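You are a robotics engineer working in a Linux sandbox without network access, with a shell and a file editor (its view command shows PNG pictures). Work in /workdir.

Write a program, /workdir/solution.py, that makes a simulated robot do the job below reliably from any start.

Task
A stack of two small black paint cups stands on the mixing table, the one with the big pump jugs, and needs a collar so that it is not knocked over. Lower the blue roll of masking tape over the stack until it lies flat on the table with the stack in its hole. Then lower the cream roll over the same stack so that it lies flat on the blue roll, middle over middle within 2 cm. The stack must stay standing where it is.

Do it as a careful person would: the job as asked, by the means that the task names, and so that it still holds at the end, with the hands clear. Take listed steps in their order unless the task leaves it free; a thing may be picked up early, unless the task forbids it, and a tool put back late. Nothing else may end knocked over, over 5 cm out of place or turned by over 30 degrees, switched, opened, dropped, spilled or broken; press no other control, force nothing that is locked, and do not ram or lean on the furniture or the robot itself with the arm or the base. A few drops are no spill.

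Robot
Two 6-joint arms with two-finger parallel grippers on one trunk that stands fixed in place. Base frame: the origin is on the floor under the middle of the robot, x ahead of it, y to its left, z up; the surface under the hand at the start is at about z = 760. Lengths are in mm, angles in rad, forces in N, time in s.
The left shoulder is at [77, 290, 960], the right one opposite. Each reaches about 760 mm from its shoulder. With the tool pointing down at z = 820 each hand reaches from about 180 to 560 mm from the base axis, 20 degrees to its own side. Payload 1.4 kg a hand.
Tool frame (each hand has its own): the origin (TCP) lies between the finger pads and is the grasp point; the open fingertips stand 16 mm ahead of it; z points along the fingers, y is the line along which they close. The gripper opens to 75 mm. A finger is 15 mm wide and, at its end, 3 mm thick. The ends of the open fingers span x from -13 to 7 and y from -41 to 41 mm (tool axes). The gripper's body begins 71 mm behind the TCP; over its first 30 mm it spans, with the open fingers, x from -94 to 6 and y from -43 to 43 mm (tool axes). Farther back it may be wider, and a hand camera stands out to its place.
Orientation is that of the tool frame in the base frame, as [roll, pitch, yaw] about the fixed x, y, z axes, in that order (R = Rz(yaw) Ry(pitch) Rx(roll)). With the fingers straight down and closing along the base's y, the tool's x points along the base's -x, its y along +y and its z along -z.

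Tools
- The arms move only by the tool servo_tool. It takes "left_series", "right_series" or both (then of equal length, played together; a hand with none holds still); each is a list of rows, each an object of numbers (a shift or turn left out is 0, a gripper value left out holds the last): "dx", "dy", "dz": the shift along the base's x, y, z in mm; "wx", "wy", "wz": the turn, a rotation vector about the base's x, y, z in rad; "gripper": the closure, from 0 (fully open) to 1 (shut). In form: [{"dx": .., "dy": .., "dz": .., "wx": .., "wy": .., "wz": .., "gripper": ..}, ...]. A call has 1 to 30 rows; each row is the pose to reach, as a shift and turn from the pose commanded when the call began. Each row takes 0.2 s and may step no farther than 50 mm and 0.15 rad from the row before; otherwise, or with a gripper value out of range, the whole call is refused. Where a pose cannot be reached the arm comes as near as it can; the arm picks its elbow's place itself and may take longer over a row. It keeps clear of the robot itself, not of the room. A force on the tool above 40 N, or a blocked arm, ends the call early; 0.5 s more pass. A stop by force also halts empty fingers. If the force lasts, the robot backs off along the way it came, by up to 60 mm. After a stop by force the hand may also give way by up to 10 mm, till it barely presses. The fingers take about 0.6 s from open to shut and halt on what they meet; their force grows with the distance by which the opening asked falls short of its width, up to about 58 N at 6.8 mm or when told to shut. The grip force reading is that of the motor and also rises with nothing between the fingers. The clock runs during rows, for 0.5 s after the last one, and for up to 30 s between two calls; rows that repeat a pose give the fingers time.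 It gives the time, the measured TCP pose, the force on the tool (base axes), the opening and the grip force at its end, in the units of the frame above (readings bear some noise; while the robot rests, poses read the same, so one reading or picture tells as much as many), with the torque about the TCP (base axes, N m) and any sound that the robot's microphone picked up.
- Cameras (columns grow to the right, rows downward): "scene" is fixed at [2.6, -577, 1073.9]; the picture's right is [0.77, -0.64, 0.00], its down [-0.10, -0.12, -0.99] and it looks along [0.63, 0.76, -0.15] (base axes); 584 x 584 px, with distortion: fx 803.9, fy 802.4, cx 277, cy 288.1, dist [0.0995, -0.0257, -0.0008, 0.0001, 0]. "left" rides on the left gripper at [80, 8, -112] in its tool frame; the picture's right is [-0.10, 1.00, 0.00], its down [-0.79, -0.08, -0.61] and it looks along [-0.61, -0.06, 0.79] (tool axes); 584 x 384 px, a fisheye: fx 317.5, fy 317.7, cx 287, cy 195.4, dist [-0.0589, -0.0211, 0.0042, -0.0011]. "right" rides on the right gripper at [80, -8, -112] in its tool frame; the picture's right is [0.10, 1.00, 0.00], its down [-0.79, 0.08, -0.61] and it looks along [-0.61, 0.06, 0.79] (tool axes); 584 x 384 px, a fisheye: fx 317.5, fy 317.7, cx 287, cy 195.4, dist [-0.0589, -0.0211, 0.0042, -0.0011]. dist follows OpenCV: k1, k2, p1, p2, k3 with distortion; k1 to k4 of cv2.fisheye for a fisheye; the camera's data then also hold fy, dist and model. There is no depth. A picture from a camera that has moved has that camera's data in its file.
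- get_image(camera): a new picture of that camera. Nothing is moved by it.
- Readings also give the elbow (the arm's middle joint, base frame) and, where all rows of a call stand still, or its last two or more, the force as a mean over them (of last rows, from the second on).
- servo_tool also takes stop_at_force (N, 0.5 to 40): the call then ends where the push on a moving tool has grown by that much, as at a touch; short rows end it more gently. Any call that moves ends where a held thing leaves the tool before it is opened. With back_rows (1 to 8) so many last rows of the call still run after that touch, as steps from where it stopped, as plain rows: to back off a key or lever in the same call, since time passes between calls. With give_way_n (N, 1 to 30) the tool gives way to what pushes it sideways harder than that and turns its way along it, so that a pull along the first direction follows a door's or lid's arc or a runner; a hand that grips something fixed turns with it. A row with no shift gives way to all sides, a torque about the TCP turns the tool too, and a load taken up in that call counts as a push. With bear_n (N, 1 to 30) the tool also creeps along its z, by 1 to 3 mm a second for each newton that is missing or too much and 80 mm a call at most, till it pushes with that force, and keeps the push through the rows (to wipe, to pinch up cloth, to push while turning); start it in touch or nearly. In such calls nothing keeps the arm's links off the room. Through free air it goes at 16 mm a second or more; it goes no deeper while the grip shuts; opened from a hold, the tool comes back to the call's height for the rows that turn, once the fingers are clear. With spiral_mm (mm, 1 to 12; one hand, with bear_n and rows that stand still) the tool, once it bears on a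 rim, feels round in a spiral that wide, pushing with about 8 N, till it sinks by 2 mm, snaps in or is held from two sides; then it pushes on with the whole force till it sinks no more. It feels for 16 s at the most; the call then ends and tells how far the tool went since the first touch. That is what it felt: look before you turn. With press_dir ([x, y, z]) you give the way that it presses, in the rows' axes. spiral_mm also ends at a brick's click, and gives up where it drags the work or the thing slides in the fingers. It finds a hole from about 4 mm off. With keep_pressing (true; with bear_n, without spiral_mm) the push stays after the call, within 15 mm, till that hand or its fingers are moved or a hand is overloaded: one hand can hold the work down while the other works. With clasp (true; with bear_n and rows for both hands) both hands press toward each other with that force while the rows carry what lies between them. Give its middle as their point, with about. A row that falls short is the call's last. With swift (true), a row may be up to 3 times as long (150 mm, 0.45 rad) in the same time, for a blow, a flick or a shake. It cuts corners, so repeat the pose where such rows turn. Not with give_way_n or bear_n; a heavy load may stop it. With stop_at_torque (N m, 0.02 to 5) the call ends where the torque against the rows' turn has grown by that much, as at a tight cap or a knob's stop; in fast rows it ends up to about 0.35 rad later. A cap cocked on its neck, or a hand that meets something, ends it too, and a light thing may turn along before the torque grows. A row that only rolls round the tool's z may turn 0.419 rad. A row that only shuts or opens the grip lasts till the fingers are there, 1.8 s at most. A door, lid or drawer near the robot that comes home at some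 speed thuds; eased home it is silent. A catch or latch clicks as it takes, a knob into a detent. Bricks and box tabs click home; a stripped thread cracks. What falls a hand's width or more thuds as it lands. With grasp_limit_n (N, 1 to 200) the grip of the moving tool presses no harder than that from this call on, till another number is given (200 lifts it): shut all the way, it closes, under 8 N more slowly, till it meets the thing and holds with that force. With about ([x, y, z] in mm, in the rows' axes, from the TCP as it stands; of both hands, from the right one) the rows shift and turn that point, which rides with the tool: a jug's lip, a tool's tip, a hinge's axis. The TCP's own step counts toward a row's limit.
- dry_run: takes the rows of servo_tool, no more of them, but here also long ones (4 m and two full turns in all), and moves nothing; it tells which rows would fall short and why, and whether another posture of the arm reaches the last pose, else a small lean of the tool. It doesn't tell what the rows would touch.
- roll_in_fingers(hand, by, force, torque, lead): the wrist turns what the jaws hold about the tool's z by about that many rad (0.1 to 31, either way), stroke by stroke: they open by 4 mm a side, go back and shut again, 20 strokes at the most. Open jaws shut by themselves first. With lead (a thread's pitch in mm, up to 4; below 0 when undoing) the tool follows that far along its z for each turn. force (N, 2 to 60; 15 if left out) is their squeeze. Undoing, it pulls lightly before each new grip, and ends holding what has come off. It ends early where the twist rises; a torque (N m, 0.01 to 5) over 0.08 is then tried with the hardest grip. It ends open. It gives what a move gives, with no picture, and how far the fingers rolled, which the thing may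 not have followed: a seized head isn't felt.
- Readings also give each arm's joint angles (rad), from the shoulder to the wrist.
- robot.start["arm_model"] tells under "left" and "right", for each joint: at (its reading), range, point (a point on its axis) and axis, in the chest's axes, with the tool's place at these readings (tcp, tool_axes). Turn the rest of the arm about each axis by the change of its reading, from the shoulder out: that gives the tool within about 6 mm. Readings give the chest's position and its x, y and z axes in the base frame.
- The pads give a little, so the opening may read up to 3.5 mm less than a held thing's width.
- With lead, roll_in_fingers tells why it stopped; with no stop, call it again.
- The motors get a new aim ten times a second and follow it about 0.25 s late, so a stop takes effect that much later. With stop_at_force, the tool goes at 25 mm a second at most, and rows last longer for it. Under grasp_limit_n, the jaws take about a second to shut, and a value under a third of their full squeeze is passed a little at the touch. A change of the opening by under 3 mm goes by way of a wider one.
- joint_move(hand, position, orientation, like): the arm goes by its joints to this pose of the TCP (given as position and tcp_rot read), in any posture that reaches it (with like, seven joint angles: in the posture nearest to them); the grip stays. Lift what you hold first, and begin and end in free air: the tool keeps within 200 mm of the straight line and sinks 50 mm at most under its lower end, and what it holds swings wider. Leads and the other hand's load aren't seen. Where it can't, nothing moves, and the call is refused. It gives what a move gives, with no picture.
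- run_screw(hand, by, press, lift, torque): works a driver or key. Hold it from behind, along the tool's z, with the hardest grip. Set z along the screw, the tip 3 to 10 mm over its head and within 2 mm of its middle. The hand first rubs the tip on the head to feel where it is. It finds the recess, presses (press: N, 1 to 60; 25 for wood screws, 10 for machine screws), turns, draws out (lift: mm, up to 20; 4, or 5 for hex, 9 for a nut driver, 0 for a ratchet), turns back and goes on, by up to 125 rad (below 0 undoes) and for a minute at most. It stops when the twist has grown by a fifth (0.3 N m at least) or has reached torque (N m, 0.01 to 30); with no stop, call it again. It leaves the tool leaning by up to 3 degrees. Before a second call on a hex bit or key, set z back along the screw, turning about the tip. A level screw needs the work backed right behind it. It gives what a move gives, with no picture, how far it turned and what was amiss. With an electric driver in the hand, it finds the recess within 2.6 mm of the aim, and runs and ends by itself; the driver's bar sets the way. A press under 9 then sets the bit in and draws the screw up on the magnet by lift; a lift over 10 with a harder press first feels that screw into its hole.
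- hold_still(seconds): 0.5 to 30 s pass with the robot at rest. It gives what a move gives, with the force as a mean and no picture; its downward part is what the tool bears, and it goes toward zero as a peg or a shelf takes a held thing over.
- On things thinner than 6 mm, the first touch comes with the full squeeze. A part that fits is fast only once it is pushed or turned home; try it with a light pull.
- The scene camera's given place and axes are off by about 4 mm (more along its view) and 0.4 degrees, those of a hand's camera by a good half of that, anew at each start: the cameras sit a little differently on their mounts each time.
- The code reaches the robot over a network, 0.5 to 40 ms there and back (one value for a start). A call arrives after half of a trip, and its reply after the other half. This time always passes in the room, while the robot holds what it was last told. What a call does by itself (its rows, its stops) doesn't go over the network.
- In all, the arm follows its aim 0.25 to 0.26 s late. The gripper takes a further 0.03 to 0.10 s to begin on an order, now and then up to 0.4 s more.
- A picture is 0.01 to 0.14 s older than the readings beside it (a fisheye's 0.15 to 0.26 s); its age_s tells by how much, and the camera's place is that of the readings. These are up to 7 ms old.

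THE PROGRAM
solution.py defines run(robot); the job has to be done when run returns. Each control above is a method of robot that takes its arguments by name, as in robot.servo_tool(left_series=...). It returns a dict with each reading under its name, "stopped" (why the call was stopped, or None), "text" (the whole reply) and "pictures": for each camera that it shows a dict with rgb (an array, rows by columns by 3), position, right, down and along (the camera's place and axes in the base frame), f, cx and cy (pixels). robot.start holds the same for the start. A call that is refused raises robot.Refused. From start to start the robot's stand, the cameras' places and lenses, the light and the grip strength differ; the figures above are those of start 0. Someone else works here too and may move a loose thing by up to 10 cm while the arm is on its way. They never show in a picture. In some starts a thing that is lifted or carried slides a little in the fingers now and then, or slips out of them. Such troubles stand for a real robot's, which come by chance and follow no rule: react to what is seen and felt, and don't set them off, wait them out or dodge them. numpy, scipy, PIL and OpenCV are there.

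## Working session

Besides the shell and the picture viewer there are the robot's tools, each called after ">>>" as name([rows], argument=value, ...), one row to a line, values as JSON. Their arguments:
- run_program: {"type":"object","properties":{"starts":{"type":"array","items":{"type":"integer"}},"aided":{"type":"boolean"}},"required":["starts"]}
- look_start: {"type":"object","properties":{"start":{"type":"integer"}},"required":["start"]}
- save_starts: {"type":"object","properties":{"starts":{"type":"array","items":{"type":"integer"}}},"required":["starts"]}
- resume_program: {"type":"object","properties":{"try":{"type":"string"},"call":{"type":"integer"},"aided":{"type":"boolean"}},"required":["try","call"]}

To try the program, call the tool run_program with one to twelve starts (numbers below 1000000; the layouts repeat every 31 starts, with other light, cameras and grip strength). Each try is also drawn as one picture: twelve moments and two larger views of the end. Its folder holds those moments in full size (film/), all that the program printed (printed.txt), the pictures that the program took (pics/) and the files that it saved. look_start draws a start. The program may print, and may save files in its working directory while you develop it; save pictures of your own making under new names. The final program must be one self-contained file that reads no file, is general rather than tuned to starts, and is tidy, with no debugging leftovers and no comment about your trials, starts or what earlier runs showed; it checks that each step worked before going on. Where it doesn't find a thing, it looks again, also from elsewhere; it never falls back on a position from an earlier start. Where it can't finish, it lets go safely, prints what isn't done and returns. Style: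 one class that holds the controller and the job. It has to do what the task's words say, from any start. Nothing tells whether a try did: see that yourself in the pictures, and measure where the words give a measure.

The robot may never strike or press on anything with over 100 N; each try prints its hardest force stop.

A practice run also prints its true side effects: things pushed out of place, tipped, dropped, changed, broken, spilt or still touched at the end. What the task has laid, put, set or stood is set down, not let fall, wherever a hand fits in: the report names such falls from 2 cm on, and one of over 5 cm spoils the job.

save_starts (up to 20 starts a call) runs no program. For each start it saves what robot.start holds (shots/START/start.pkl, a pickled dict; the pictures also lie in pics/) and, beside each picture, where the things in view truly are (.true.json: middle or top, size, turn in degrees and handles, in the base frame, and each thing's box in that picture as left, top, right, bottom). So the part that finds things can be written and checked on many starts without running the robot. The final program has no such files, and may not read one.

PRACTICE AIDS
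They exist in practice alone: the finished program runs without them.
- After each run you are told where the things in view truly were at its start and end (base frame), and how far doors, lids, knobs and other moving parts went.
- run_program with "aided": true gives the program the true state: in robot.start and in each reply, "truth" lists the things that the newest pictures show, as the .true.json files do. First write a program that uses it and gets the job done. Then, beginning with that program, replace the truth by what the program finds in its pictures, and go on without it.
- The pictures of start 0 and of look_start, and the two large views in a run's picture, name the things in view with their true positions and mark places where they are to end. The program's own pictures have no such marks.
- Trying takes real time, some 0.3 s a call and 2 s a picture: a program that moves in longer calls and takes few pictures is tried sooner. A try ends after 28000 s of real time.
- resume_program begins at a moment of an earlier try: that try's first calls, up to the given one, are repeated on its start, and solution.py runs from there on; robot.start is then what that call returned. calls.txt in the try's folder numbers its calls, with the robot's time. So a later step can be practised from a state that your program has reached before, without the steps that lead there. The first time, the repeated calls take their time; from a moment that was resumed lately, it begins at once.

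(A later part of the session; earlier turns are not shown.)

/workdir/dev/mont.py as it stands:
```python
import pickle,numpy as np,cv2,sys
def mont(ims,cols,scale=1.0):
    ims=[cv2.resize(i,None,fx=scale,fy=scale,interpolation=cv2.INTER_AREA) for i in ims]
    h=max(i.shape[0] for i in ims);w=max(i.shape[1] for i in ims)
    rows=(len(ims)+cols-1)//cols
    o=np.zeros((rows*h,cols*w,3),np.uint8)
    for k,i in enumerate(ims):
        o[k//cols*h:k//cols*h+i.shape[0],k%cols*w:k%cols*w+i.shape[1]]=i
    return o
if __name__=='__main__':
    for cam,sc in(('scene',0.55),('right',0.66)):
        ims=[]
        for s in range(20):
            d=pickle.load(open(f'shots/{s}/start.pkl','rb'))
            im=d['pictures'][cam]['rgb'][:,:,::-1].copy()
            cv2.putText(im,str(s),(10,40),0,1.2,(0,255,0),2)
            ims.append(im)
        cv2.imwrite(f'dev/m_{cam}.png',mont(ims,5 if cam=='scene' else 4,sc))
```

View /workdir/dev/m_scene.png

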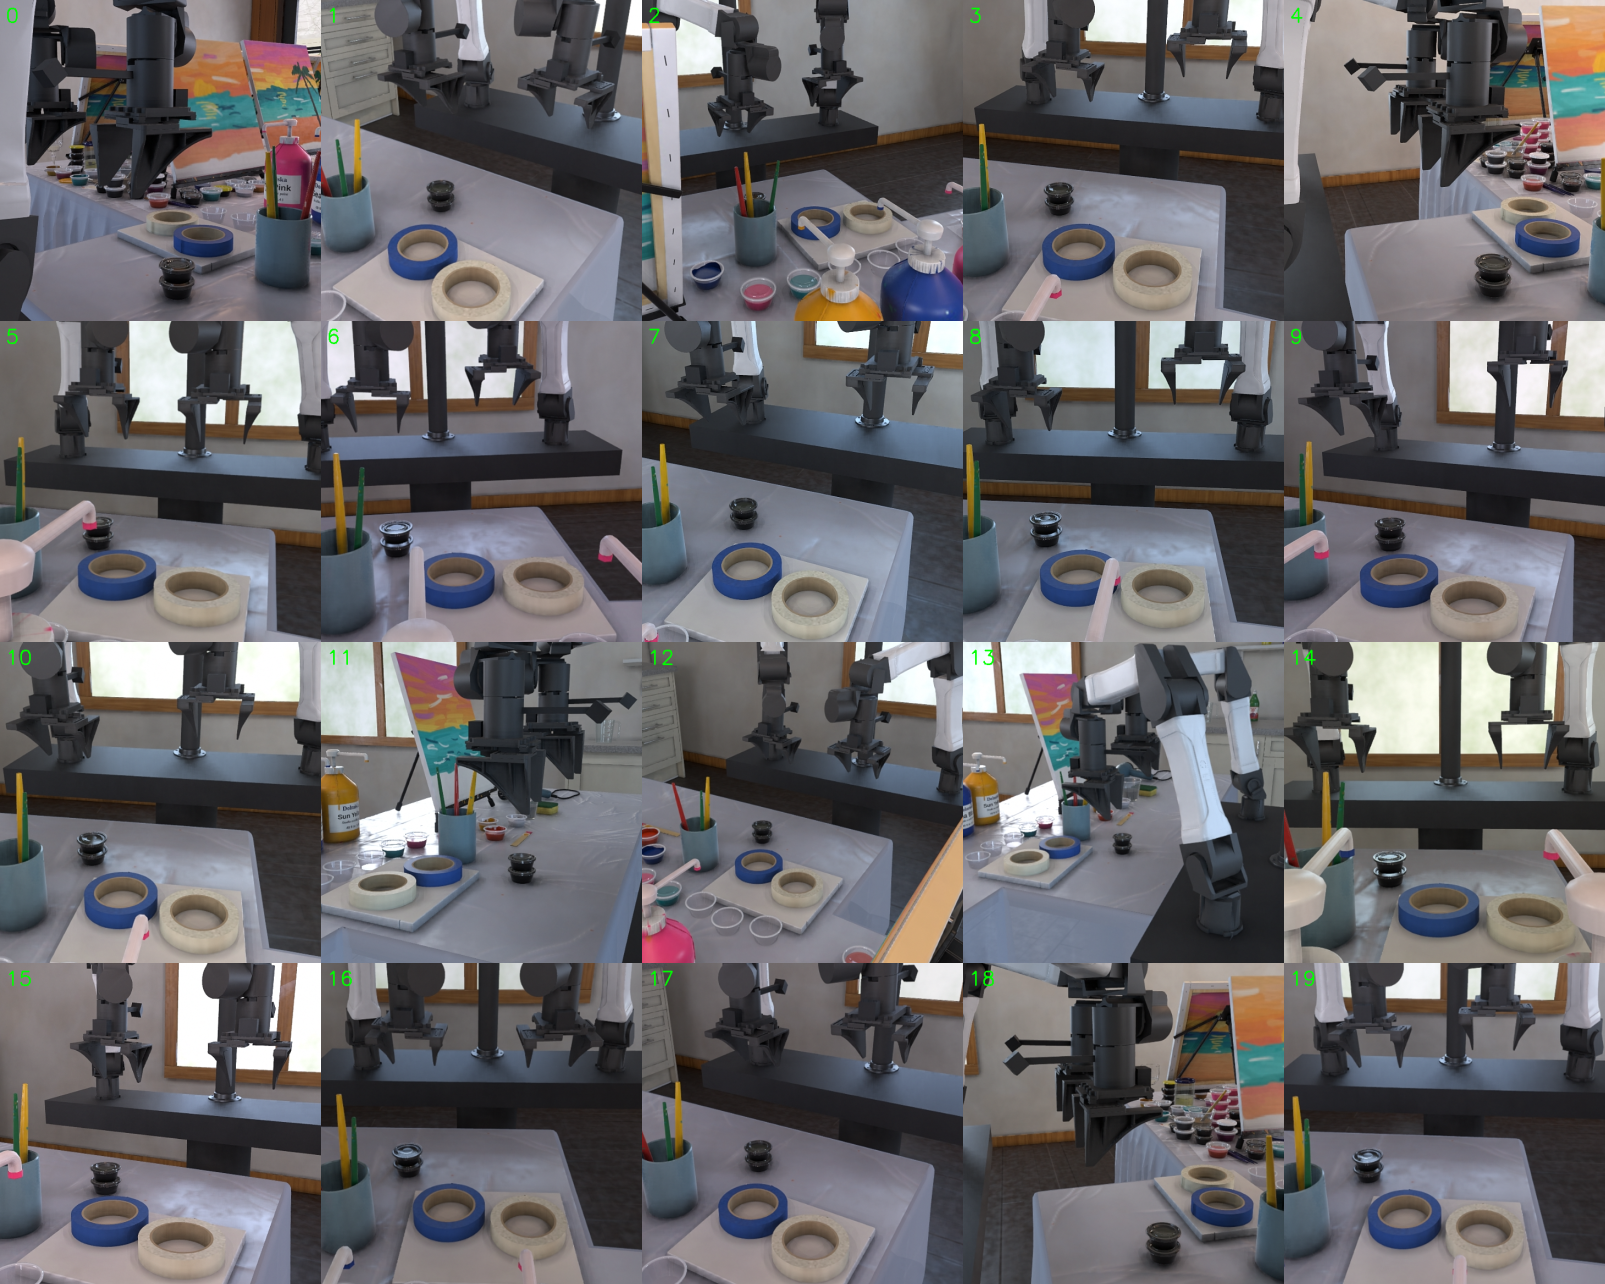

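View /workdir/dev/m_right.png

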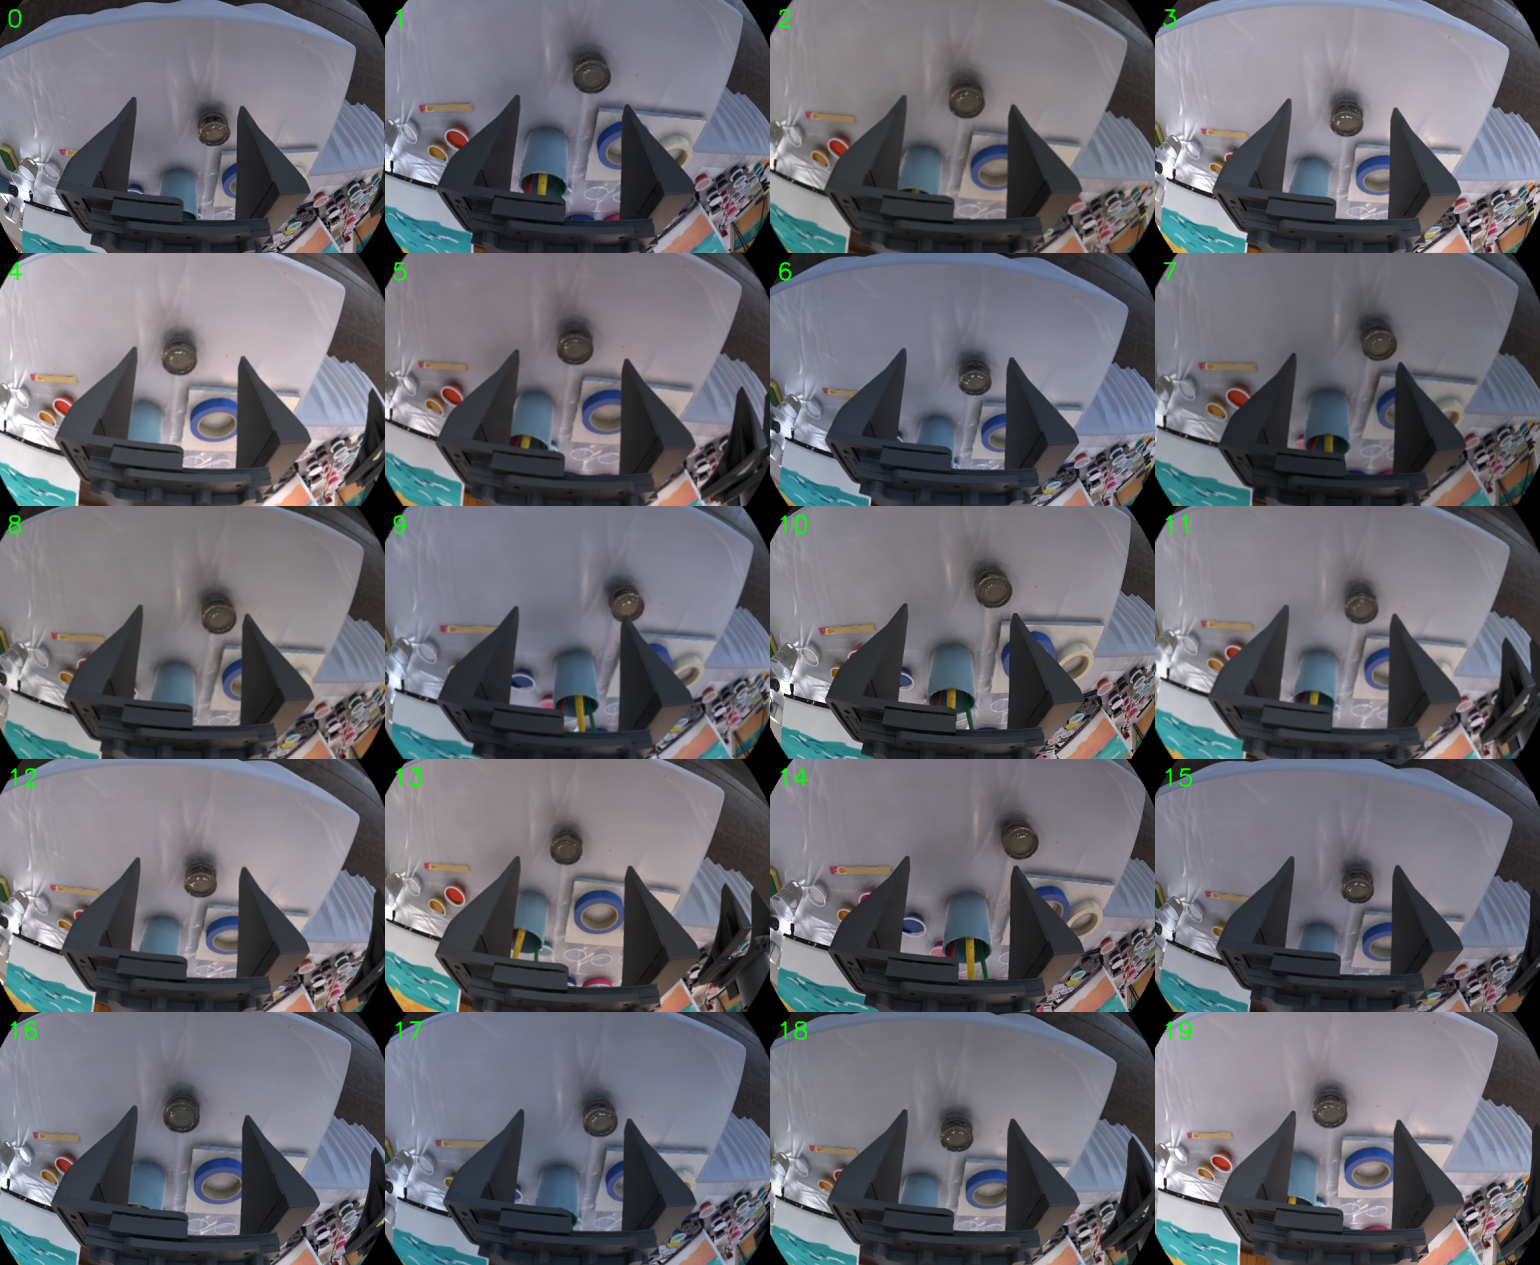

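```bash
cd /workdir; cat > dev/crop1.py <<'E'
import pickle,numpy as np,cv2
from mont import mont
def L(s,c): return pickle.load(open(f'shots/{s}/start.pkl','rb'))['pictures'][c]['rgb'][:,:,::-1].copy()
def g(im): return (255*(im/255.)**0.6).astype(np.uint8)
ims=[g(L(14,'scene')[100:260,340:540]),g(L(0,'scene')[190:380,160:400]),g(L(11,'scene')[180:340,230:450]),g(L(18,'scene')[220:400,120:380]),L(0,'scene')[380:560,250:450],L(7,'scene')[300:584,100:450]]
ims=[cv2.resize(i,None,fx=520/i.shape[1],fy=520/i.shape[1],interpolation=cv2.INTER_CUBIC) for i in ims]
cv2.imwrite('dev/c1.png',mont(ims,3))
E
cd dev && ln -s ../shots shots; cd ..; PYTHONPATH=dev python3 dev/crop1.py
```

```text
Traceback (most recent call last):
  File "/workdir/dev/crop1.py", line 1, in <module>
    import pickle,numpy as np,cv2
ModuleNotFoundError: No module named 'cv2'
```

View /workdir/dev/c1.png

```text
The path /workdir/dev/c1.png does not exist. Please provide a valid path.
```

```bash
cd /workdir; echo $PYTHONPATH; rm dev/shots; python3 dev/crop1.py
```

```text
(no output)
```

View /workdir/dev/c1.png

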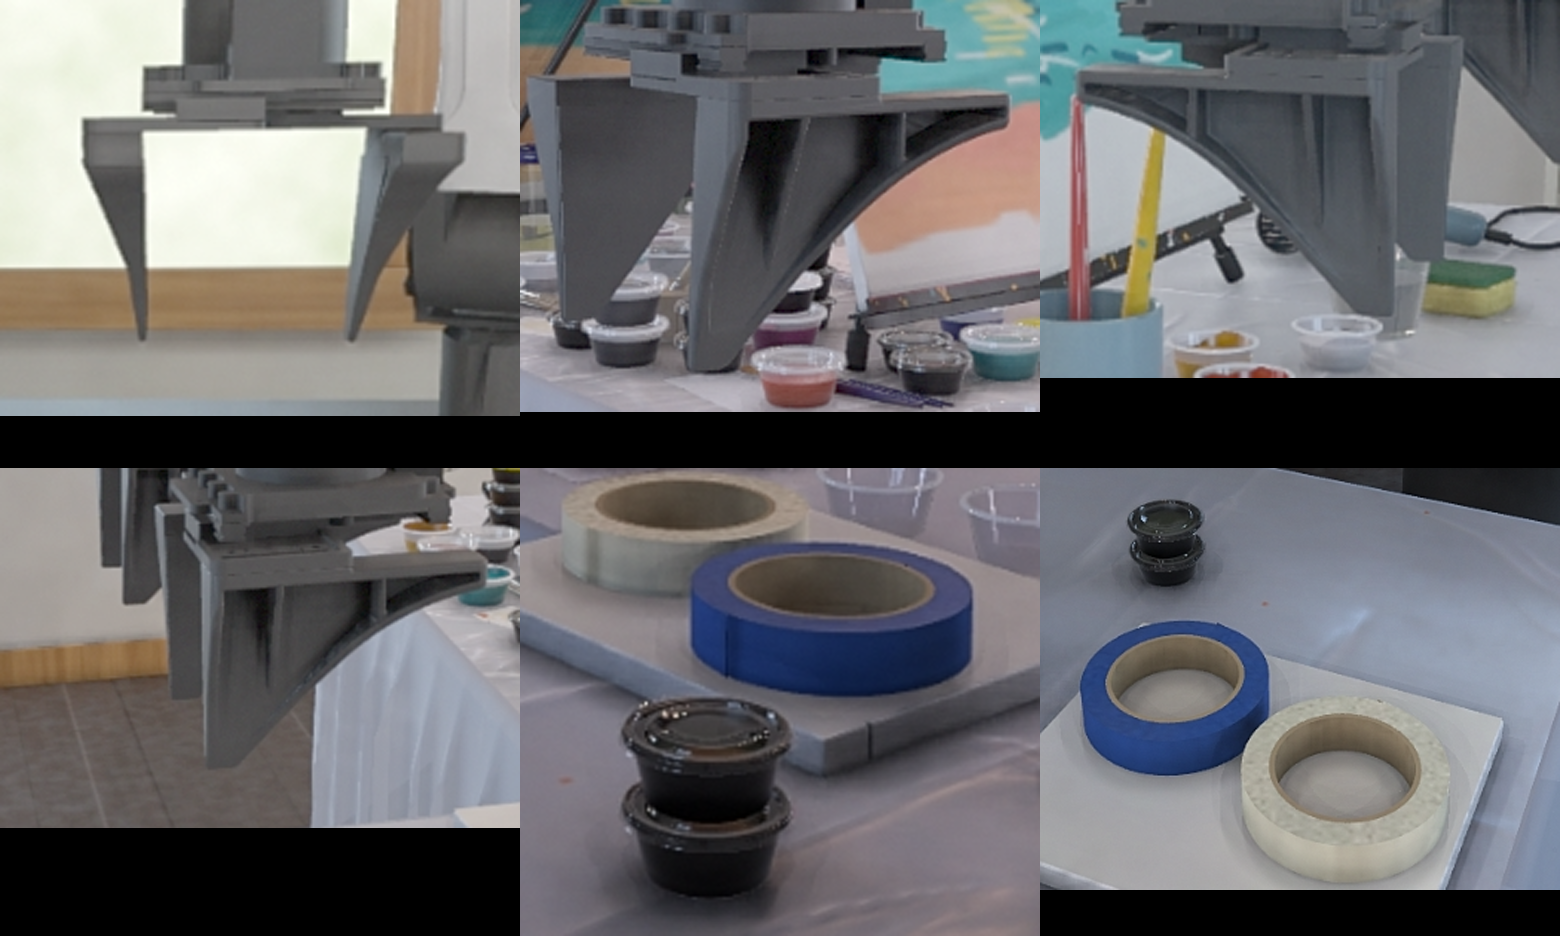

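```bash
cd /workdir; cat > dev/kin.py <<'E'
import pickle,numpy as np
from scipy.spatial.transform import Rotation as Rot
from scipy.optimize import least_squares
def fk(m,q,chest=np.array([0,0,960.])):
    R=np.array(m['tool_axes']).T; p=np.array(m['tcp'],float)
    for i in range(6,-1,-1):
        a=np.array(m['axis'][i]); 
        if not a.any(): continue
        D=Rot.from_rotvec(a/np.linalg.norm(a)*(q[i]-m['at'][i])).as_matrix()
        c=np.array(m['point'][i]); p=c+D@(p-c); R=D@R
    return p+chest,R
def tool(head,tilt):
    return Rot.from_euler('ZY',[np.radians(head),-np.radians(tilt)]).as_matrix()@np.diag([-1.,1,-1])
def ik(m,p,R):
    idx=[0,1,3,4,5,6]; rg=np.array(m['range'])[idx]
    def f(x):
        q=np.zeros(7); q[idx]=x; pp,RR=fk(m,q)
        return np.r_[pp-p,200*Rot.from_matrix(RR@R.T).as_rotvec()]
    r=least_squares(f,np.array(m['at'])[idx],bounds=(rg[:,0],rg[:,1]))
    return r.x,np.linalg.norm(r.fun)
if __name__=='__main__':
    np.set_printoptions(precision=2,suppress=True)
    m=pickle.load(open('shots/0/start.pkl','rb'))['arm_model']
    for name,c,z in (('blue far',(590,-10),801),('blue',(540,-60),801),('cream far',(620,110),801),('stack',(390,-150),785),('stack',(440,-100),785),('stack hi',(390,-150),900),('blue+70',(660,-10),801)):
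        for tilt in (15,25,35):
            for off in (0,-20):
                az=np.degrees(np.arctan2(c[1]-300,c[0]-60))
                h=az+off
                p=np.array([c[0]-47*np.sin(np.radians(h)),c[1]+47*np.cos(np.radians(h)),z])
                q,e=ik(m['left'],p,tool(h,tilt))
                print(name,tilt,off,round(h),q,round(e,1))
E
python3 dev/kin.py
```

```text
blue far 15 0 -30 [ 0.45  1.43  0.24  1.05  1.55 -0.07] 41.9
blue far 15 -20 -50 [ 0.46  1.43  0.24  1.03  1.47 -0.4 ] 52.8
blue far 25 0 -30 [ 0.45  1.43  0.24  0.98  1.54 -0.07] 15.0
blue far 25 -20 -50 [ 0.44  1.44  0.24  0.95  1.39 -0.39] 28.3
blue far 35 0 -30 [ 0.44  1.19  0.77  0.58  1.52 -0.07] 0.0
blue far 35 -20 -50 [ 0.42  1.45  0.24  0.88  1.31 -0.38] 4.1
blue 15 0 -37 [ 0.57  1.42  0.24  1.09  1.55 -0.07] 33.1
blue 15 -20 -57 [ 0.57  1.43  0.24  1.06  1.47 -0.4 ] 44.0
blue 25 0 -37 [ 0.56  1.42  0.24  1.02  1.54 -0.07] 6.2
blue 25 -20 -57 [ 0.55  1.43  0.24  1.    1.39 -0.4 ] 19.5
blue 35 0 -37 [ 0.56  1.1   0.95  0.49  1.52 -0.07] 0.0
blue 35 -20 -57 [ 0.53  1.28  0.58  0.73  1.31 -0.39] 0.0
cream far 15 0 -19 [ 0.25  1.42  0.24  1.11  1.55 -0.08] 27.7
cream far 15 -20 -39 [ 0.25  1.42  0.24  1.09  1.47 -0.4 ] 38.6
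cream far 25 0 -19 [ 0.24  1.42  0.24  1.04  1.54 -0.08] 0.8
cream far 25 -20 -39 [ 0.23  1.43  0.24  1.02  1.39 -0.4 ] 14.0
cream far 35 0 -19 [ 0.24  1.05  1.04  0.45  1.52 -0.07] 0.0
cream far 35 -20 -39 [ 0.21  1.2   0.74  0.65  1.31 -0.39] 0.0
stack 15 0 -54 [ 0.85  1.44  0.24  1.18  1.55 -0.08] 5.4
stack 15 -20 -74 [ 0.86  1.44  0.24  1.16  1.46 -0.41] 16.4
stack 25 0 -54 [ 0.85  1.09  0.97  0.65  1.53 -0.08] 0.0
stack 25 -20 -74 [ 0.84  1.23  0.69  0.83  1.39 -0.41] 0.0
stack 35 0 -54 [ 0.84  0.93  1.33  0.27  1.52 -0.08] 0.0
stack 35 -20 -74 [ 0.81  1.03  1.13  0.42  1.31 -0.4 ] 0.0
stack 15 0 -46 [ 0.73  1.44  0.24  1.2   1.55 -0.08] 1.5
stack 15 -20 -66 [ 0.73  1.44  0.24  1.17  1.46 -0.41] 12.4
stack 25 0 -46 [ 0.72  1.05  1.03  0.62  1.53 -0.08] 0.0
stack 25 -20 -66 [ 0.71  1.18  0.78  0.78  1.39 -0.41] 0.0
stack 35 0 -46 [ 0.72  0.91  1.38  0.25  1.52 -0.08] 0.0
stack 35 -20 -66 [ 0.69  1.    1.19  0.4   1.31 -0.4 ] 0.0
stack hi 15 0 -54 [ 0.85  1.22  0.24  1.33  1.55 -0.08] 22.8
stack hi 15 -20 -74 [ 0.86  1.23  0.24  1.3   1.46 -0.41] 33.3
stack hi 25 0 -54 [ 0.85  1.07  0.55  1.09  1.53 -0.08] 0.0
stack hi 25 -20 -74 [ 0.84  1.23  0.24  1.24  1.39 -0.41] 8.8
stack hi 35 0 -54 [ 0.84  0.79  1.12  0.63  1.52 -0.08] 0.0
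stack hi 35 -20 -74 [ 0.81  0.93  0.86  0.8   1.31 -0.4 ] 0.0
blue+70 15 0 -27 [ 0.41  1.45  0.24  0.88  1.55 -0.07] 80.7
blue+70 15 -20 -47 [ 0.41  1.46  0.24  0.85  1.47 -0.39] 91.8
blue+70 25 0 -27 [ 0.4   1.46  0.24  0.8   1.54 -0.06] 54.3
blue+70 25 -20 -47 [ 0.4   1.47  0.24  0.77  1.4  -0.37] 67.6
blue+70 35 0 -27 [ 0.4   1.48  0.24  0.71  1.53 -0.06] 28.2
blue+70 35 -20 -47 [ 0.38  1.49  0.24  0.69  1.33 -0.35] 44.0
```

```bash
cd /workdir; cat > solution.py <<'E'
import pickle, time
import numpy as np
from scipy.spatial.transform import Rotation as Rot

def tool(head,tilt):
    return Rot.from_euler('ZY',[np.radians(head),-np.radians(tilt)]).as_matrix()@np.diag([-1.,1,-1])

class X:
    def __init__(s,robot):
        s.r=robot; s.last=robot.start; s.log=[('start',robot.start)]
        s.cmd={h:s.pose(h) for h in('left','right')}
    def pose(s,h):
        return np.array(s.last[h+'_position'],float),Rot.from_euler('xyz',s.last[h+'_tcp_rot']).as_matrix()
    def move(s,h,p,R,grip=None,step=25,tag='',**kw):
        p0,R0=s.cmd[h]; d=np.array(p,float)-p0; w=Rot.from_matrix(R@R0.T).as_rotvec()
        n=int(max(1,np.ceil(np.linalg.norm(d)/step),np.ceil(np.linalg.norm(w)/0.1)))
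        rows=[]
        for k in list(range(1,n+1))+[n]:
            f=k/n; row=dict(zip(('dx','dy','dz','wx','wy','wz'),map(float,np.r_[d*f,w*f])))
            if grip is not None: row['gripper']=grip
            rows.append(row)
        s.last=s.r.servo_tool(**{h+'_series':rows},**kw)
        s.cmd[h]=(np.array(p,float),R)
        pp,RR=s.pose(h)
        print(tag,h,'t',s.last['t'],'cmd',np.round(p,1),'err',np.round(pp-p,1),np.round(np.degrees(Rot.from_matrix(RR@R.T).as_rotvec()),1),'F',s.last[h+'_wrist_force'],'w',s.last[h+'_grip_width'],s.last[h+'_gripper_force'],s.last['stopped'],list(s.last['pictures']))
        s.log.append((tag,s.last))
    def shot(s,c,tag=''):
        r=s.r.get_image(camera=c); s.log.append((tag,r)); return r

def run(robot):
    x=X(robot)
    T=robot.start['truth']
    T=T['things'] if isinstance(T,dict) else T
    rolls=sorted([t['centre'] for t in T if t['name']=='masking tape'],key=lambda c:c[1])
    B=np.array(rolls[0],float); C=np.array(rolls[-1],float)
    S=np.array([t['centre'] for t in T if t['name']=='cup lid'][0],float)
    def at(c,h,side,back,z):
        a=np.radians(h); f=np.array([np.cos(a),np.sin(a),0]); l=np.array([-f[1],f[0],0])
        p=c+side*l-back*f; p[2]=z; return p
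    try:
        x.move('right',at(S,20,0,110,930),tool(20,0),tag='obs')
        print(x.last['text'])
        r=x.shot('right','obs'); print(r.keys(),r['text'])
        for k,(c,h,t,side,back,z) in enumerate([(B,-20,0,47,150,980),(B,-20,10,47,100,930),(B,-50,25,47,80,930),(B,-50,25,47,30,870),(B,-50,25,47,0,840),(B,-50,25,47,0,880),(C,-20,25,47,30,880),(C,-20,25,47,0,840),(C,-20,25,47,60,920),(S,-50,25,47,80,920),(S,-50,25,47,40,880),(S,-50,25,47,0,860),(S,-50,25,47,0,900),(S,-20,10,47,60,900)]):
            x.move('left',at(c,h,side,back,z),tool(h,t),grip=0.4,tag=f'p{k}')
            x.shot('left',f'p{k}')
            if k in(4,11): x.shot('right',f'p{k}'); x.shot('scene',f'p{k}')
    finally:
        pickle.dump(x.log,open('log.pkl','wb'))
E
```

```text
(no output)
```

```bash
cd /workdir; python3 - <<'E'
s=open('solution.py').read()
a=s.index("    try:\n")
s=s[:a]+'''    try:
        x.move('right',at(S,20,0,110,930),tool(20,0),tag='obs')
        print(x.last['text'])
        r=x.shot('right','obs'); print(r.keys(),r['text'])
        for k,(c,h,t,side,back,z) in enumerate([(B,-20,0,47,150,960),(B,-30,15,47,120,930),(B,-35,35,47,80,900),(B,-35,35,47,30,860),(B,-35,35,47,0,840),(C,-20,35,47,0,840),(C,-20,35,47,60,900),(S,-50,35,47,80,920),(S,-50,35,47,0,860),(S,-20,10,47,90,900)]):
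            x.move('left',at(c,h,side,back,z),tool(h,t),grip=0.4,tag=f'p{k}')
            x.shot('left',f'p{k}')
            if k in(4,8): x.shot('right',f'p{k}'); x.shot('scene',f'p{k}')
        x.move('left',np.array([380,130,930]),tool(-60,0),grip=0.0,tag='lobs'); x.shot('left','lobs')
        for k,(c,h,t,side,back,z) in enumerate([(B,30,0,0,150,960),(B,30,15,47,120,930),(B,35,30,47,80,900),(B,35,30,47,30,860),(B,35,30,47,0,840),(B,35,30,47,60,900),(S,40,30,47,0,900),(S,70,30,47,0,860)]):
            x.move('right',at(c,h,side,back,z),tool(h,t),grip=0.4,tag=f'q{k}')
            x.shot('right',f'q{k}')
            if k in(4,7): x.shot('left',f'q{k}'); x.shot('scene',f'q{k}')
    finally:
        pickle.dump(x.log,open('log.pkl','wb'))
'''
open('solution.py','w').write(s)
E
```

```text
(no output)
```

>>> run_program(starts=[2], aided=true)

```text
start 2: the program ran to its end; ended at 33 s after 48 calls; force stops 0; side effects: none; picture: runs/004_start2/film.png
truly, at the start (base frame, mm): masking tape middle [540.0, -10.0, 788.0], turned -90.0 degrees; mixing table top [615.0, -531.0, 760.0], turned -90.0 degrees; masking tape middle [570.0, 110.0, 788.0], turned -90.0 degrees; cup lid middle [390.0, -100.0, 809.0], turned -90.0 degrees; small cup of olive paint middle [390.0, -100.0, 796.0], turned -90.0 degrees; cup lid middle [390.0, -100.0, 784.0], turned -90.0 degrees; small cup of olive paint middle [390.0, -100.0, 771.0], turned -90.0 degrees; wide brush middle [533.0, -164.0, 873.0], turned -2.0 degrees; round brush middle [583.0, -137.0, 872.0], turned -122.0 degrees; flat brush middle [581.0, -194.0, 872.0], turned 119.0 degrees; brush pot middle [565.0, -165.0, 815.0], turned -90.0 degrees; small canvas middle [570.0, 50.0,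 768.0], turned 0.0 degrees; stir stick middle [485.0, -390.0, 761.0], turned -88.0 degrees; mixing cup of blue paint middle [610.0, -280.0, 775.0], turned -12.0 degrees; mixing cup of coral paint middle [550.0, -360.0, 775.0], turned 67.0 degrees; cup lid middle [715.0, -130.0, 791.0], turned -167.0 degrees
truly, at the end (base frame, mm): masking tape middle [540.0, -10.0, 788.0], turned -90.0 degrees; masking tape middle [570.0, 110.0, 788.0], turned -90.0 degrees; cup lid middle [390.0, -100.0, 809.0], turned -90.0 degrees; small cup of olive paint middle [390.0, -100.0, 796.0], turned -90.0 degrees; cup lid middle [390.0, -100.0, 784.0], turned -90.0 degrees; small cup of olive paint middle [390.0, -100.0, 771.0], turned -90.0 degrees; wide brush middle [533.0, -164.0, 873.0], turned -2.0 degrees; brush pot middle [565.0, -165.0, 815.0], turned -90.0 degrees; round brush middle [583.0, -137.0, 872.0], turned -122.0 degrees; flat brush middle [581.0, -194.0, 872.0], turned 119.0 degrees; small canvas middle [570.0, 50.0, 768.0], turned 0.0 degrees; mixing cup of blue paint middle [610.0, -280.0, 775.0], turned -12.0 degrees; stir stick middle [485.0, -390.0, 761.0], turned -88.0 degrees; mixing cup of coral paint middle [550.0, -360.0, 775.0], turned 67.0 degrees; portion cup middle [710.0, -40.0, 775.0], turned 4.0 degrees; cup lid middle [715.0, -130.0, 791.0], turned -167.0 degrees
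 [0.583, 0.218, 0.0, 1.787, 1.145, 1.574, 0.241]
right_elbow: [125.7, -254.1, 1217.7]
right joints allow a turn about the tool's z of: [1.92, -2.443]
chest position: [-0.0, -0.1, 960.1]
chest axes: [[1.0, 0.0, 0.0], [0.0, 1.0, 0.0], [0.0, 0.0, 1.0]]
dict_keys(['stopped', 'text', 'taken', 'truth', 'pictures']) taken
p0 left t 3.3 cmd [415.1  85.5 960. ] err [-6.8  6.   5.6] [-0.4 -0.6  2. ] F [-6.2, 4.2, -1.6] w 44.9 0.1 None []
p1 left t 4.8 cmd [459.6  90.7 930. ] err [-9.4  3.5 -1.4] [-0.1  0.7  1.5] F [7.1, -4.4, 1.5] w 44.9 0.2 None []
p2 left t 6.4 cmd [501.4  74.4 900. ] err [-8.4  3.6 -3.4] [-0.5  0.9  1.2] F [5.5, -2.8, 1.6] w 44.9 0.0 None []
p3 left t 7.7 cmd [542.4  45.7 860. ] err [-9.8  7.3  4.8] [-0.8  0.5  0.7] F [-4.8, 2.4, -0.6] w 44.9 0.1 None []
p4 left t 8.8 cmd [567.   28.5 840. ] err [-8.   6.   8.9] [-1.2 -0.3  0.7] F [-5.2, 4.2, -0.1] w 44.9 0.1 None []
p5 left t 10.8 cmd [586.1 154.2 840. ] err [-11.8   3.3  -5.6] [-0.7  1.4  0.7] F [6.0, -1.2, -1.2] w 44.9 0.1 None []
p6 left t 12.3 cmd [529.7 174.7 900. ] err [-6.9  4.7  0.7] [-0.9  0.1  1.2] F [4.3, -1.7, -0.5] w 44.9 0.0 None []
p7 left t 15.1 cmd [374.6  -8.5 920. ] err [-5.  11.7 -3.4] [0.4 0.9 2. ] F [0.4, 2.6, -1.8] w 44.8 0.0 None []
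p8 left t 16.0 cmd [426.  -69.8 860. ] err [-48.2  61.2  54.2] [-0.2  0.4  2. ] F [-2.9, 5.3, 0.6] w 44.8 0.1 None []
p9 left t 18.2 cmd [321.5 -25.1 900. ] err [-48.   54.3  45.7] [0.3 0.3 1.3] F [0.6, 1.9, -1.7] w 45.0 0.1 None []
lobs left t 20.5 cmd [380 130 930] err [-48.9  49.6  47.1] [0.2 0.2 1.7] F [-2.2, 0.9, -1.9] w 75.0 0.0 None []
q0 right t 22.4 cmd [410.1 -85.  960. ] err [2.6 4.9 1.3] [ 1.2 -2.1 -0.2] F [-6.2, -3.4, -2.5] w 44.9 0.0 None []
q1 right t 23.8 cmd [412.6 -29.3 930. ] err [ 1.3 -0.1 -3.2] [0.  0.5 0.2] F [5.5, 3.1, 1.7] w 44.9 0.0 None []
q2 right t 25.1 cmd [447.5 -17.4 900. ] err [-0.5  0.3 -5.1] [-0.4  0.6 -0.1] F [3.6, 3.5, 0.2] w 44.9 0.1 None []
q3 right t 26.4 cmd [488.5  11.3 860. ] err [-0.4  1.3  5.1] [ 0.3 -0.5 -0.1] F [-6.0, -4.2, -0.4] w 44.9 0.0 None []
q4 right t 27.6 cmd [513.   28.5 840. ] err [1.8 1.4 5.5] [ 0.5 -0.6 -0.1] F [-6.6, -4.0, 0.1] w 44.9 0.0 None []
q5 right t 29.1 cmd [463.9  -5.9 900. ] err [ 0.6  0.8 -5.5] [-0.4  0.3 -0. ] F [4.8, 3.3, -0.3] w 44.9 0.1 None []
q6 right t 30.9 cmd [359.8 -64.  900. ] err [ 2.8 -0.5 -3.6] [-0.5  0.6 -0.6] F [4.1, 1.9, 0.4] w 44.9 0.0 None []
q7 right t 32.8 cmd [345.8 -83.9 860. ] err [1.3 1.8 3.7] [ 0.2 -0.6 -0. ] F [-0.5, 0.4, 0.9] w 44.9 0.0 None []
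```

```bash
cd /workdir; ls runs/004_start2 runs/004_start2/pics | head -30; head -30 runs/004_start2/printed.txt; head -20 runs/004_start2/calls.txt; python3 - <<'E'
import pickle,glob
f=glob.glob('runs/004_start2/**/log.pkl',recursive=True); print(f)
L=pickle.load(open(f[0],'rb'))
for tag,r in L:
    if tag in('p7','p8') and 't' in r: print(r['text'])
    if tag=='p8' and r['pictures']: print({c:{k:v for k,v in p.items() if k!='rgb'} for c,p in r['pictures'].items()})
E
```

```text
runs/004_start2:
calls.txt
film
film.png
log.pkl
pics
printed.txt
solution.py

runs/004_start2/pics:
000_left.json
000_left.png
000_right.json
000_right.png
000_scene.json
000_scene.png
002_right.json
002_right.png
004_left.json
004_left.png
006_left.json
006_left.png
009_left.json
009_left.png
011_left.json
011_left.png
013_left.json
013_left.png
014_right.json
014_right.png
obs right t 1.6 cmd [ 286.6 -137.6  930. ] err [ 1.4 -0.1 -1.1] [-0.5  0.4 -0.4] F [4.0, 2.5, 0.3] w 75.0 0.1 None []
t: 1.6
left_position: [300.2, 145.1, 1010.0]
left_tcp_rot: [-3.136, 0.0, 3.14]
left_wrist_force: [-0.3, -0.4, 0.7]
left_moment: [0.03, -0.01, -0.01]
left_grip_width: 75.0
left_gripper_force: 0.1
left_joint angles: [0.497, 0.201, 0.0, 1.485, 1.454, 1.566, 0.496]
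left_elbow: [122.5, 265.4, 1218.6]
right_position: [288.0, -137.7, 928.9]
right_tcp_rot: [-3.136, -0.009, -2.799]
right_wrist_force: [4.0, 2.5, 0.3]
right_moment: [-0.02, -0.01, 0.0]
right_grip_width: 75.0
right_gripper_force: 0.1
right_joint angles: [0.583, 0.218, 0.0, 1.787, 1.145, 1.574, 0.241]
right_elbow: [125.7, -254.1, 1217.7]
right joints allow a turn about the tool's z of: [1.92, -2.443]
chest position: [-0.0, -0.1, 960.1]
chest axes: [[1.0, 0.0, 0.0], [0.0, 1.0, 0.0], [0.0, 0.0, 1.0]]
dict_keys(['stopped', 'text', 'taken', 'truth', 'pictures']) taken
p0 left t 3.3 cmd [415.1  85.5 960. ] err [-6.8  6.   5.6] [-0.4 -0.6  2. ] F [-6.2, 4.2, -1.6] w 44.9 0.1 None []
p1 left t 4.8 cmd [459.6  90.7 930. ] err [-9.4  3.5 -1.4] [-0.1  0.7  1.5] F [7.1, -4.4, 1.5] w 44.9 0.2 None []
p2 left t 6.4 cmd [501.4  74.4 900. ] err [-8.4  3.6 -3.4] [-0.5  0.9  1.2] F [5.5, -2.8, 1.6] w 44.9 0.0 None []
p3 left t 7.7 cmd [542.4  45.7 860. ] err [-9.8  7.3  4.8] [-0.8  0.5  0.7] F [-4.8, 2.4, -0.6] w 44.9 0.1 None []
p4 left t 8.8 cmd [567.   28.5 840. ] err [-8.   6.   8.9] [-1.2 -0.3  0.7] F [-5.2, 4.2, -0.1] w 44.9 0.1 None []
p5 left t 10.8 cmd [586.1 154.2 840. ] err [-11.8   3.3  -5.6] [-0.7  1.4  0.7] F [6.0, -1.2, -1.2] w 44.9 0.1 None []
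p6 left t 12.3 cmd [529.7 174.7 900. ] err [-6.9  4.7  0.7] [-0.9  0.1  1.2] F [4.3, -1.7, -0.5] w 44.9 0.0 None []
p7 left t 15.1 cmd [374.6  -8.5 920. ] err [-5.  11.7 -3.4] [0.4 0.9 2. ] F [0.4, 2.6, -1.8] w 44.8 0.0 None []
1 1.6 s servo_tool
2 1.6 s get_image
3 3.3 s servo_tool
4 3.3 s get_image
5 4.8 s servo_tool
6 4.8 s get_image
7 6.4 s servo_tool
8 6.4 s get_image
9 7.7 s servo_tool
10 7.7 s get_image
11 8.8 s servo_tool
12 8.8 s get_image
13 8.9 s get_image
14 8.9 s get_image
15 10.8 s servo_tool
16 10.8 s get_image
17 12.3 s servo_tool
18 12.3 s get_image
19 15.1 s servo_tool
20 15.1 s get_image
['runs/004_start2/log.pkl']
t: 15.1
left_position: [369.6, 3.2, 916.6]
left_tcp_rot: [-3.133, 0.595, 2.309]
left_wrist_force: [0.4, 2.6, -1.8]
left_moment: [-0.14, 0.02, -0.05]
left_grip_width: 44.8
left_gripper_force: 0.0
left_joint angles: [0.75, 0.267, 0.0, 1.843, 0.438, 1.517, -0.068]
left_elbow: [121.8, 241.7, 1214.3]
right_position: [285.5, -139.2, 929.5]
right_tcp_rot: [-3.133, -0.019, -2.796]
right_wrist_force: [3.1, 0.9, 0.6]
right_moment: [0.11, -0.08, -0.06]
right_grip_width: 74.9
right_gripper_force: 0.0
right_joint angles: [0.585, 0.218, 0.0, 1.789, 1.155, 1.574, 0.239]
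right_elbow: [124.0, -257.1, 1217.3]
left joints allow a turn about the tool's z of: [1.92, -2.094]
chest position: [-0.0, -0.1, 960.1]
chest axes: [[1.0, 0.0, 0.0], [0.0, 1.0, 0.0], [0.0, 0.0, 1.0]]
t: 16.0
left_position: [377.8, -8.6, 914.2]
left_tcp_rot: [-3.133, 0.609, 2.309]
left_wrist_force: [-2.9, 5.3, 0.6]
left_moment: [-0.18, 0.02, -0.04]
left_grip_width: 44.8
left_gripper_force: 0.1
left_joint angles: [0.757, 0.312, 0.0, 1.799, 0.422, 1.518, -0.063]
left_elbow: [131.7, 231.6, 1211.5]
left hand out of reach, approached as far as the arm can: row 2 (row 2: the arm would meet the other arm; short by 18.0 mm and 0.0 rad)
right_position: [286.5, -143.8, 929.2]
right_tcp_rot: [-3.112, -0.021, -2.807]
right_wrist_force: [3.0, -0.2, 0.3]
right_moment: [0.1, 0.12, -0.14]
right_grip_width: 74.6
right_gripper_force: 0.0
right_joint angles: [0.579, 0.216, 0.0, 1.791, 1.161, 1.595, 0.244]
right_elbow: [124.0, -257.1, 1217.3]
left joints allow a turn about the tool's z of: [0.0, -2.094]
chest position: [-0.0, -0.1, 960.1]
chest axes: [[1.0, 0.0, 0.0], [0.0, 1.0, 0.0], [0.0, 0.0, 1.0]]
{'left': {'position': array([298. ,  92.8, 959.5]), 'right': array([0.7943, 0.6057, 0.0479]), 'down': array([ 0.1463, -0.2672,  0.9525]), 'along': array([ 0.5897, -0.7495, -0.3009]), 'f': 317.5, 'cx': 287.0, 'cy': 195.4, 'fy': 317.7, 'dist': array([-0.0589, -0.0211,  0.0042, -0.0011]), 'model': 'fisheye', 'age_s': 0.213}}
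{'right': {'position': array([ 214.7, -174.2, 1043.6]), 'right': array([-0.4188,  0.9077, -0.0269]), 'down': array([0.7247, 0.3519, 0.5923]), 'along': array([ 0.5471,  0.2286, -0.8052]), 'f': 317.5, 'cx': 287.0, 'cy': 195.4, 'fy': 317.7, 'dist': array([-0.0589, -0.0211,  0.0042, -0.0011]), 'model': 'fisheye', 'age_s': 0.181}}
{'scene': {'position': array([1316.6, -441.6, 1280.4]), 'right': array([0.4405, 0.8977, 0.    ]), 'down': array([ 0.312 , -0.1531, -0.9377]), 'along': array([-0.8418,  0.4131, -0.3475]), 'f': 803.9, 'cx': 277.0, 'cy': 288.1, 'fy': 802.4, 'dist': array([ 0.0995, -0.0257, -0.0008,  0.0001,  0.    ]), 'model': 'radial', 'age_s': 0.114}}
```

View /workdir/runs/004_start2/film.png

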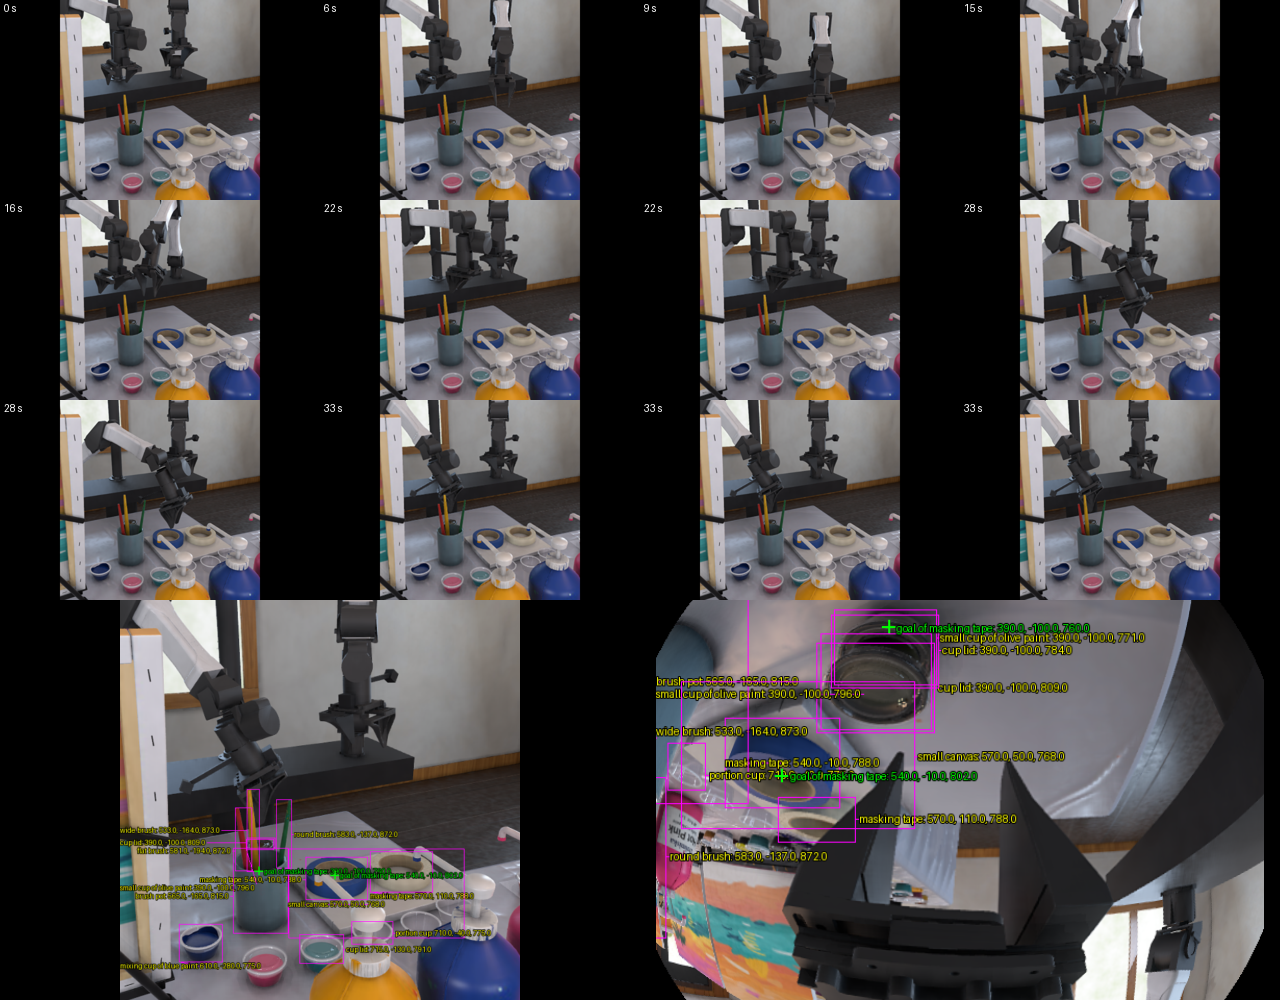

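```bash
cd /workdir; cat > dev/show.py <<'E'
import pickle,sys,cv2,numpy as np
from mont import mont
L=pickle.load(open(sys.argv[1]+'/log.pkl','rb'))
ims=[]
for k,(tag,r) in enumerate(L):
    for c,p in r['pictures'].items():
        if c=='scene' or tag=='start': continue
        im=p['rgb'][::-1,::-1,::-1].copy()
        cv2.putText(im,f'{k} {tag} {c}',(10,30),0,0.9,(0,255,0),2); ims.append(im)
cv2.imwrite('dev/show.png',mont(ims,4,0.7))
for tag,r in L:
    if 't' in r:
        for l in r['text'].split('\n'):
            if 'reach' in l or 'short' in l: print(tag,l)
E
python3 dev/show.py runs/004_start2
```

```text
p0 left hand out of reach, approached as far as the arm can: row 6 (row 6: joint 4 at its end (1 is at the shoulder); short by 10.0 mm and 0.017 rad)
p8 left hand out of reach, approached as far as the arm can: row 2 (row 2: the arm would meet the other arm; short by 18.0 mm and 0.0 rad)
```

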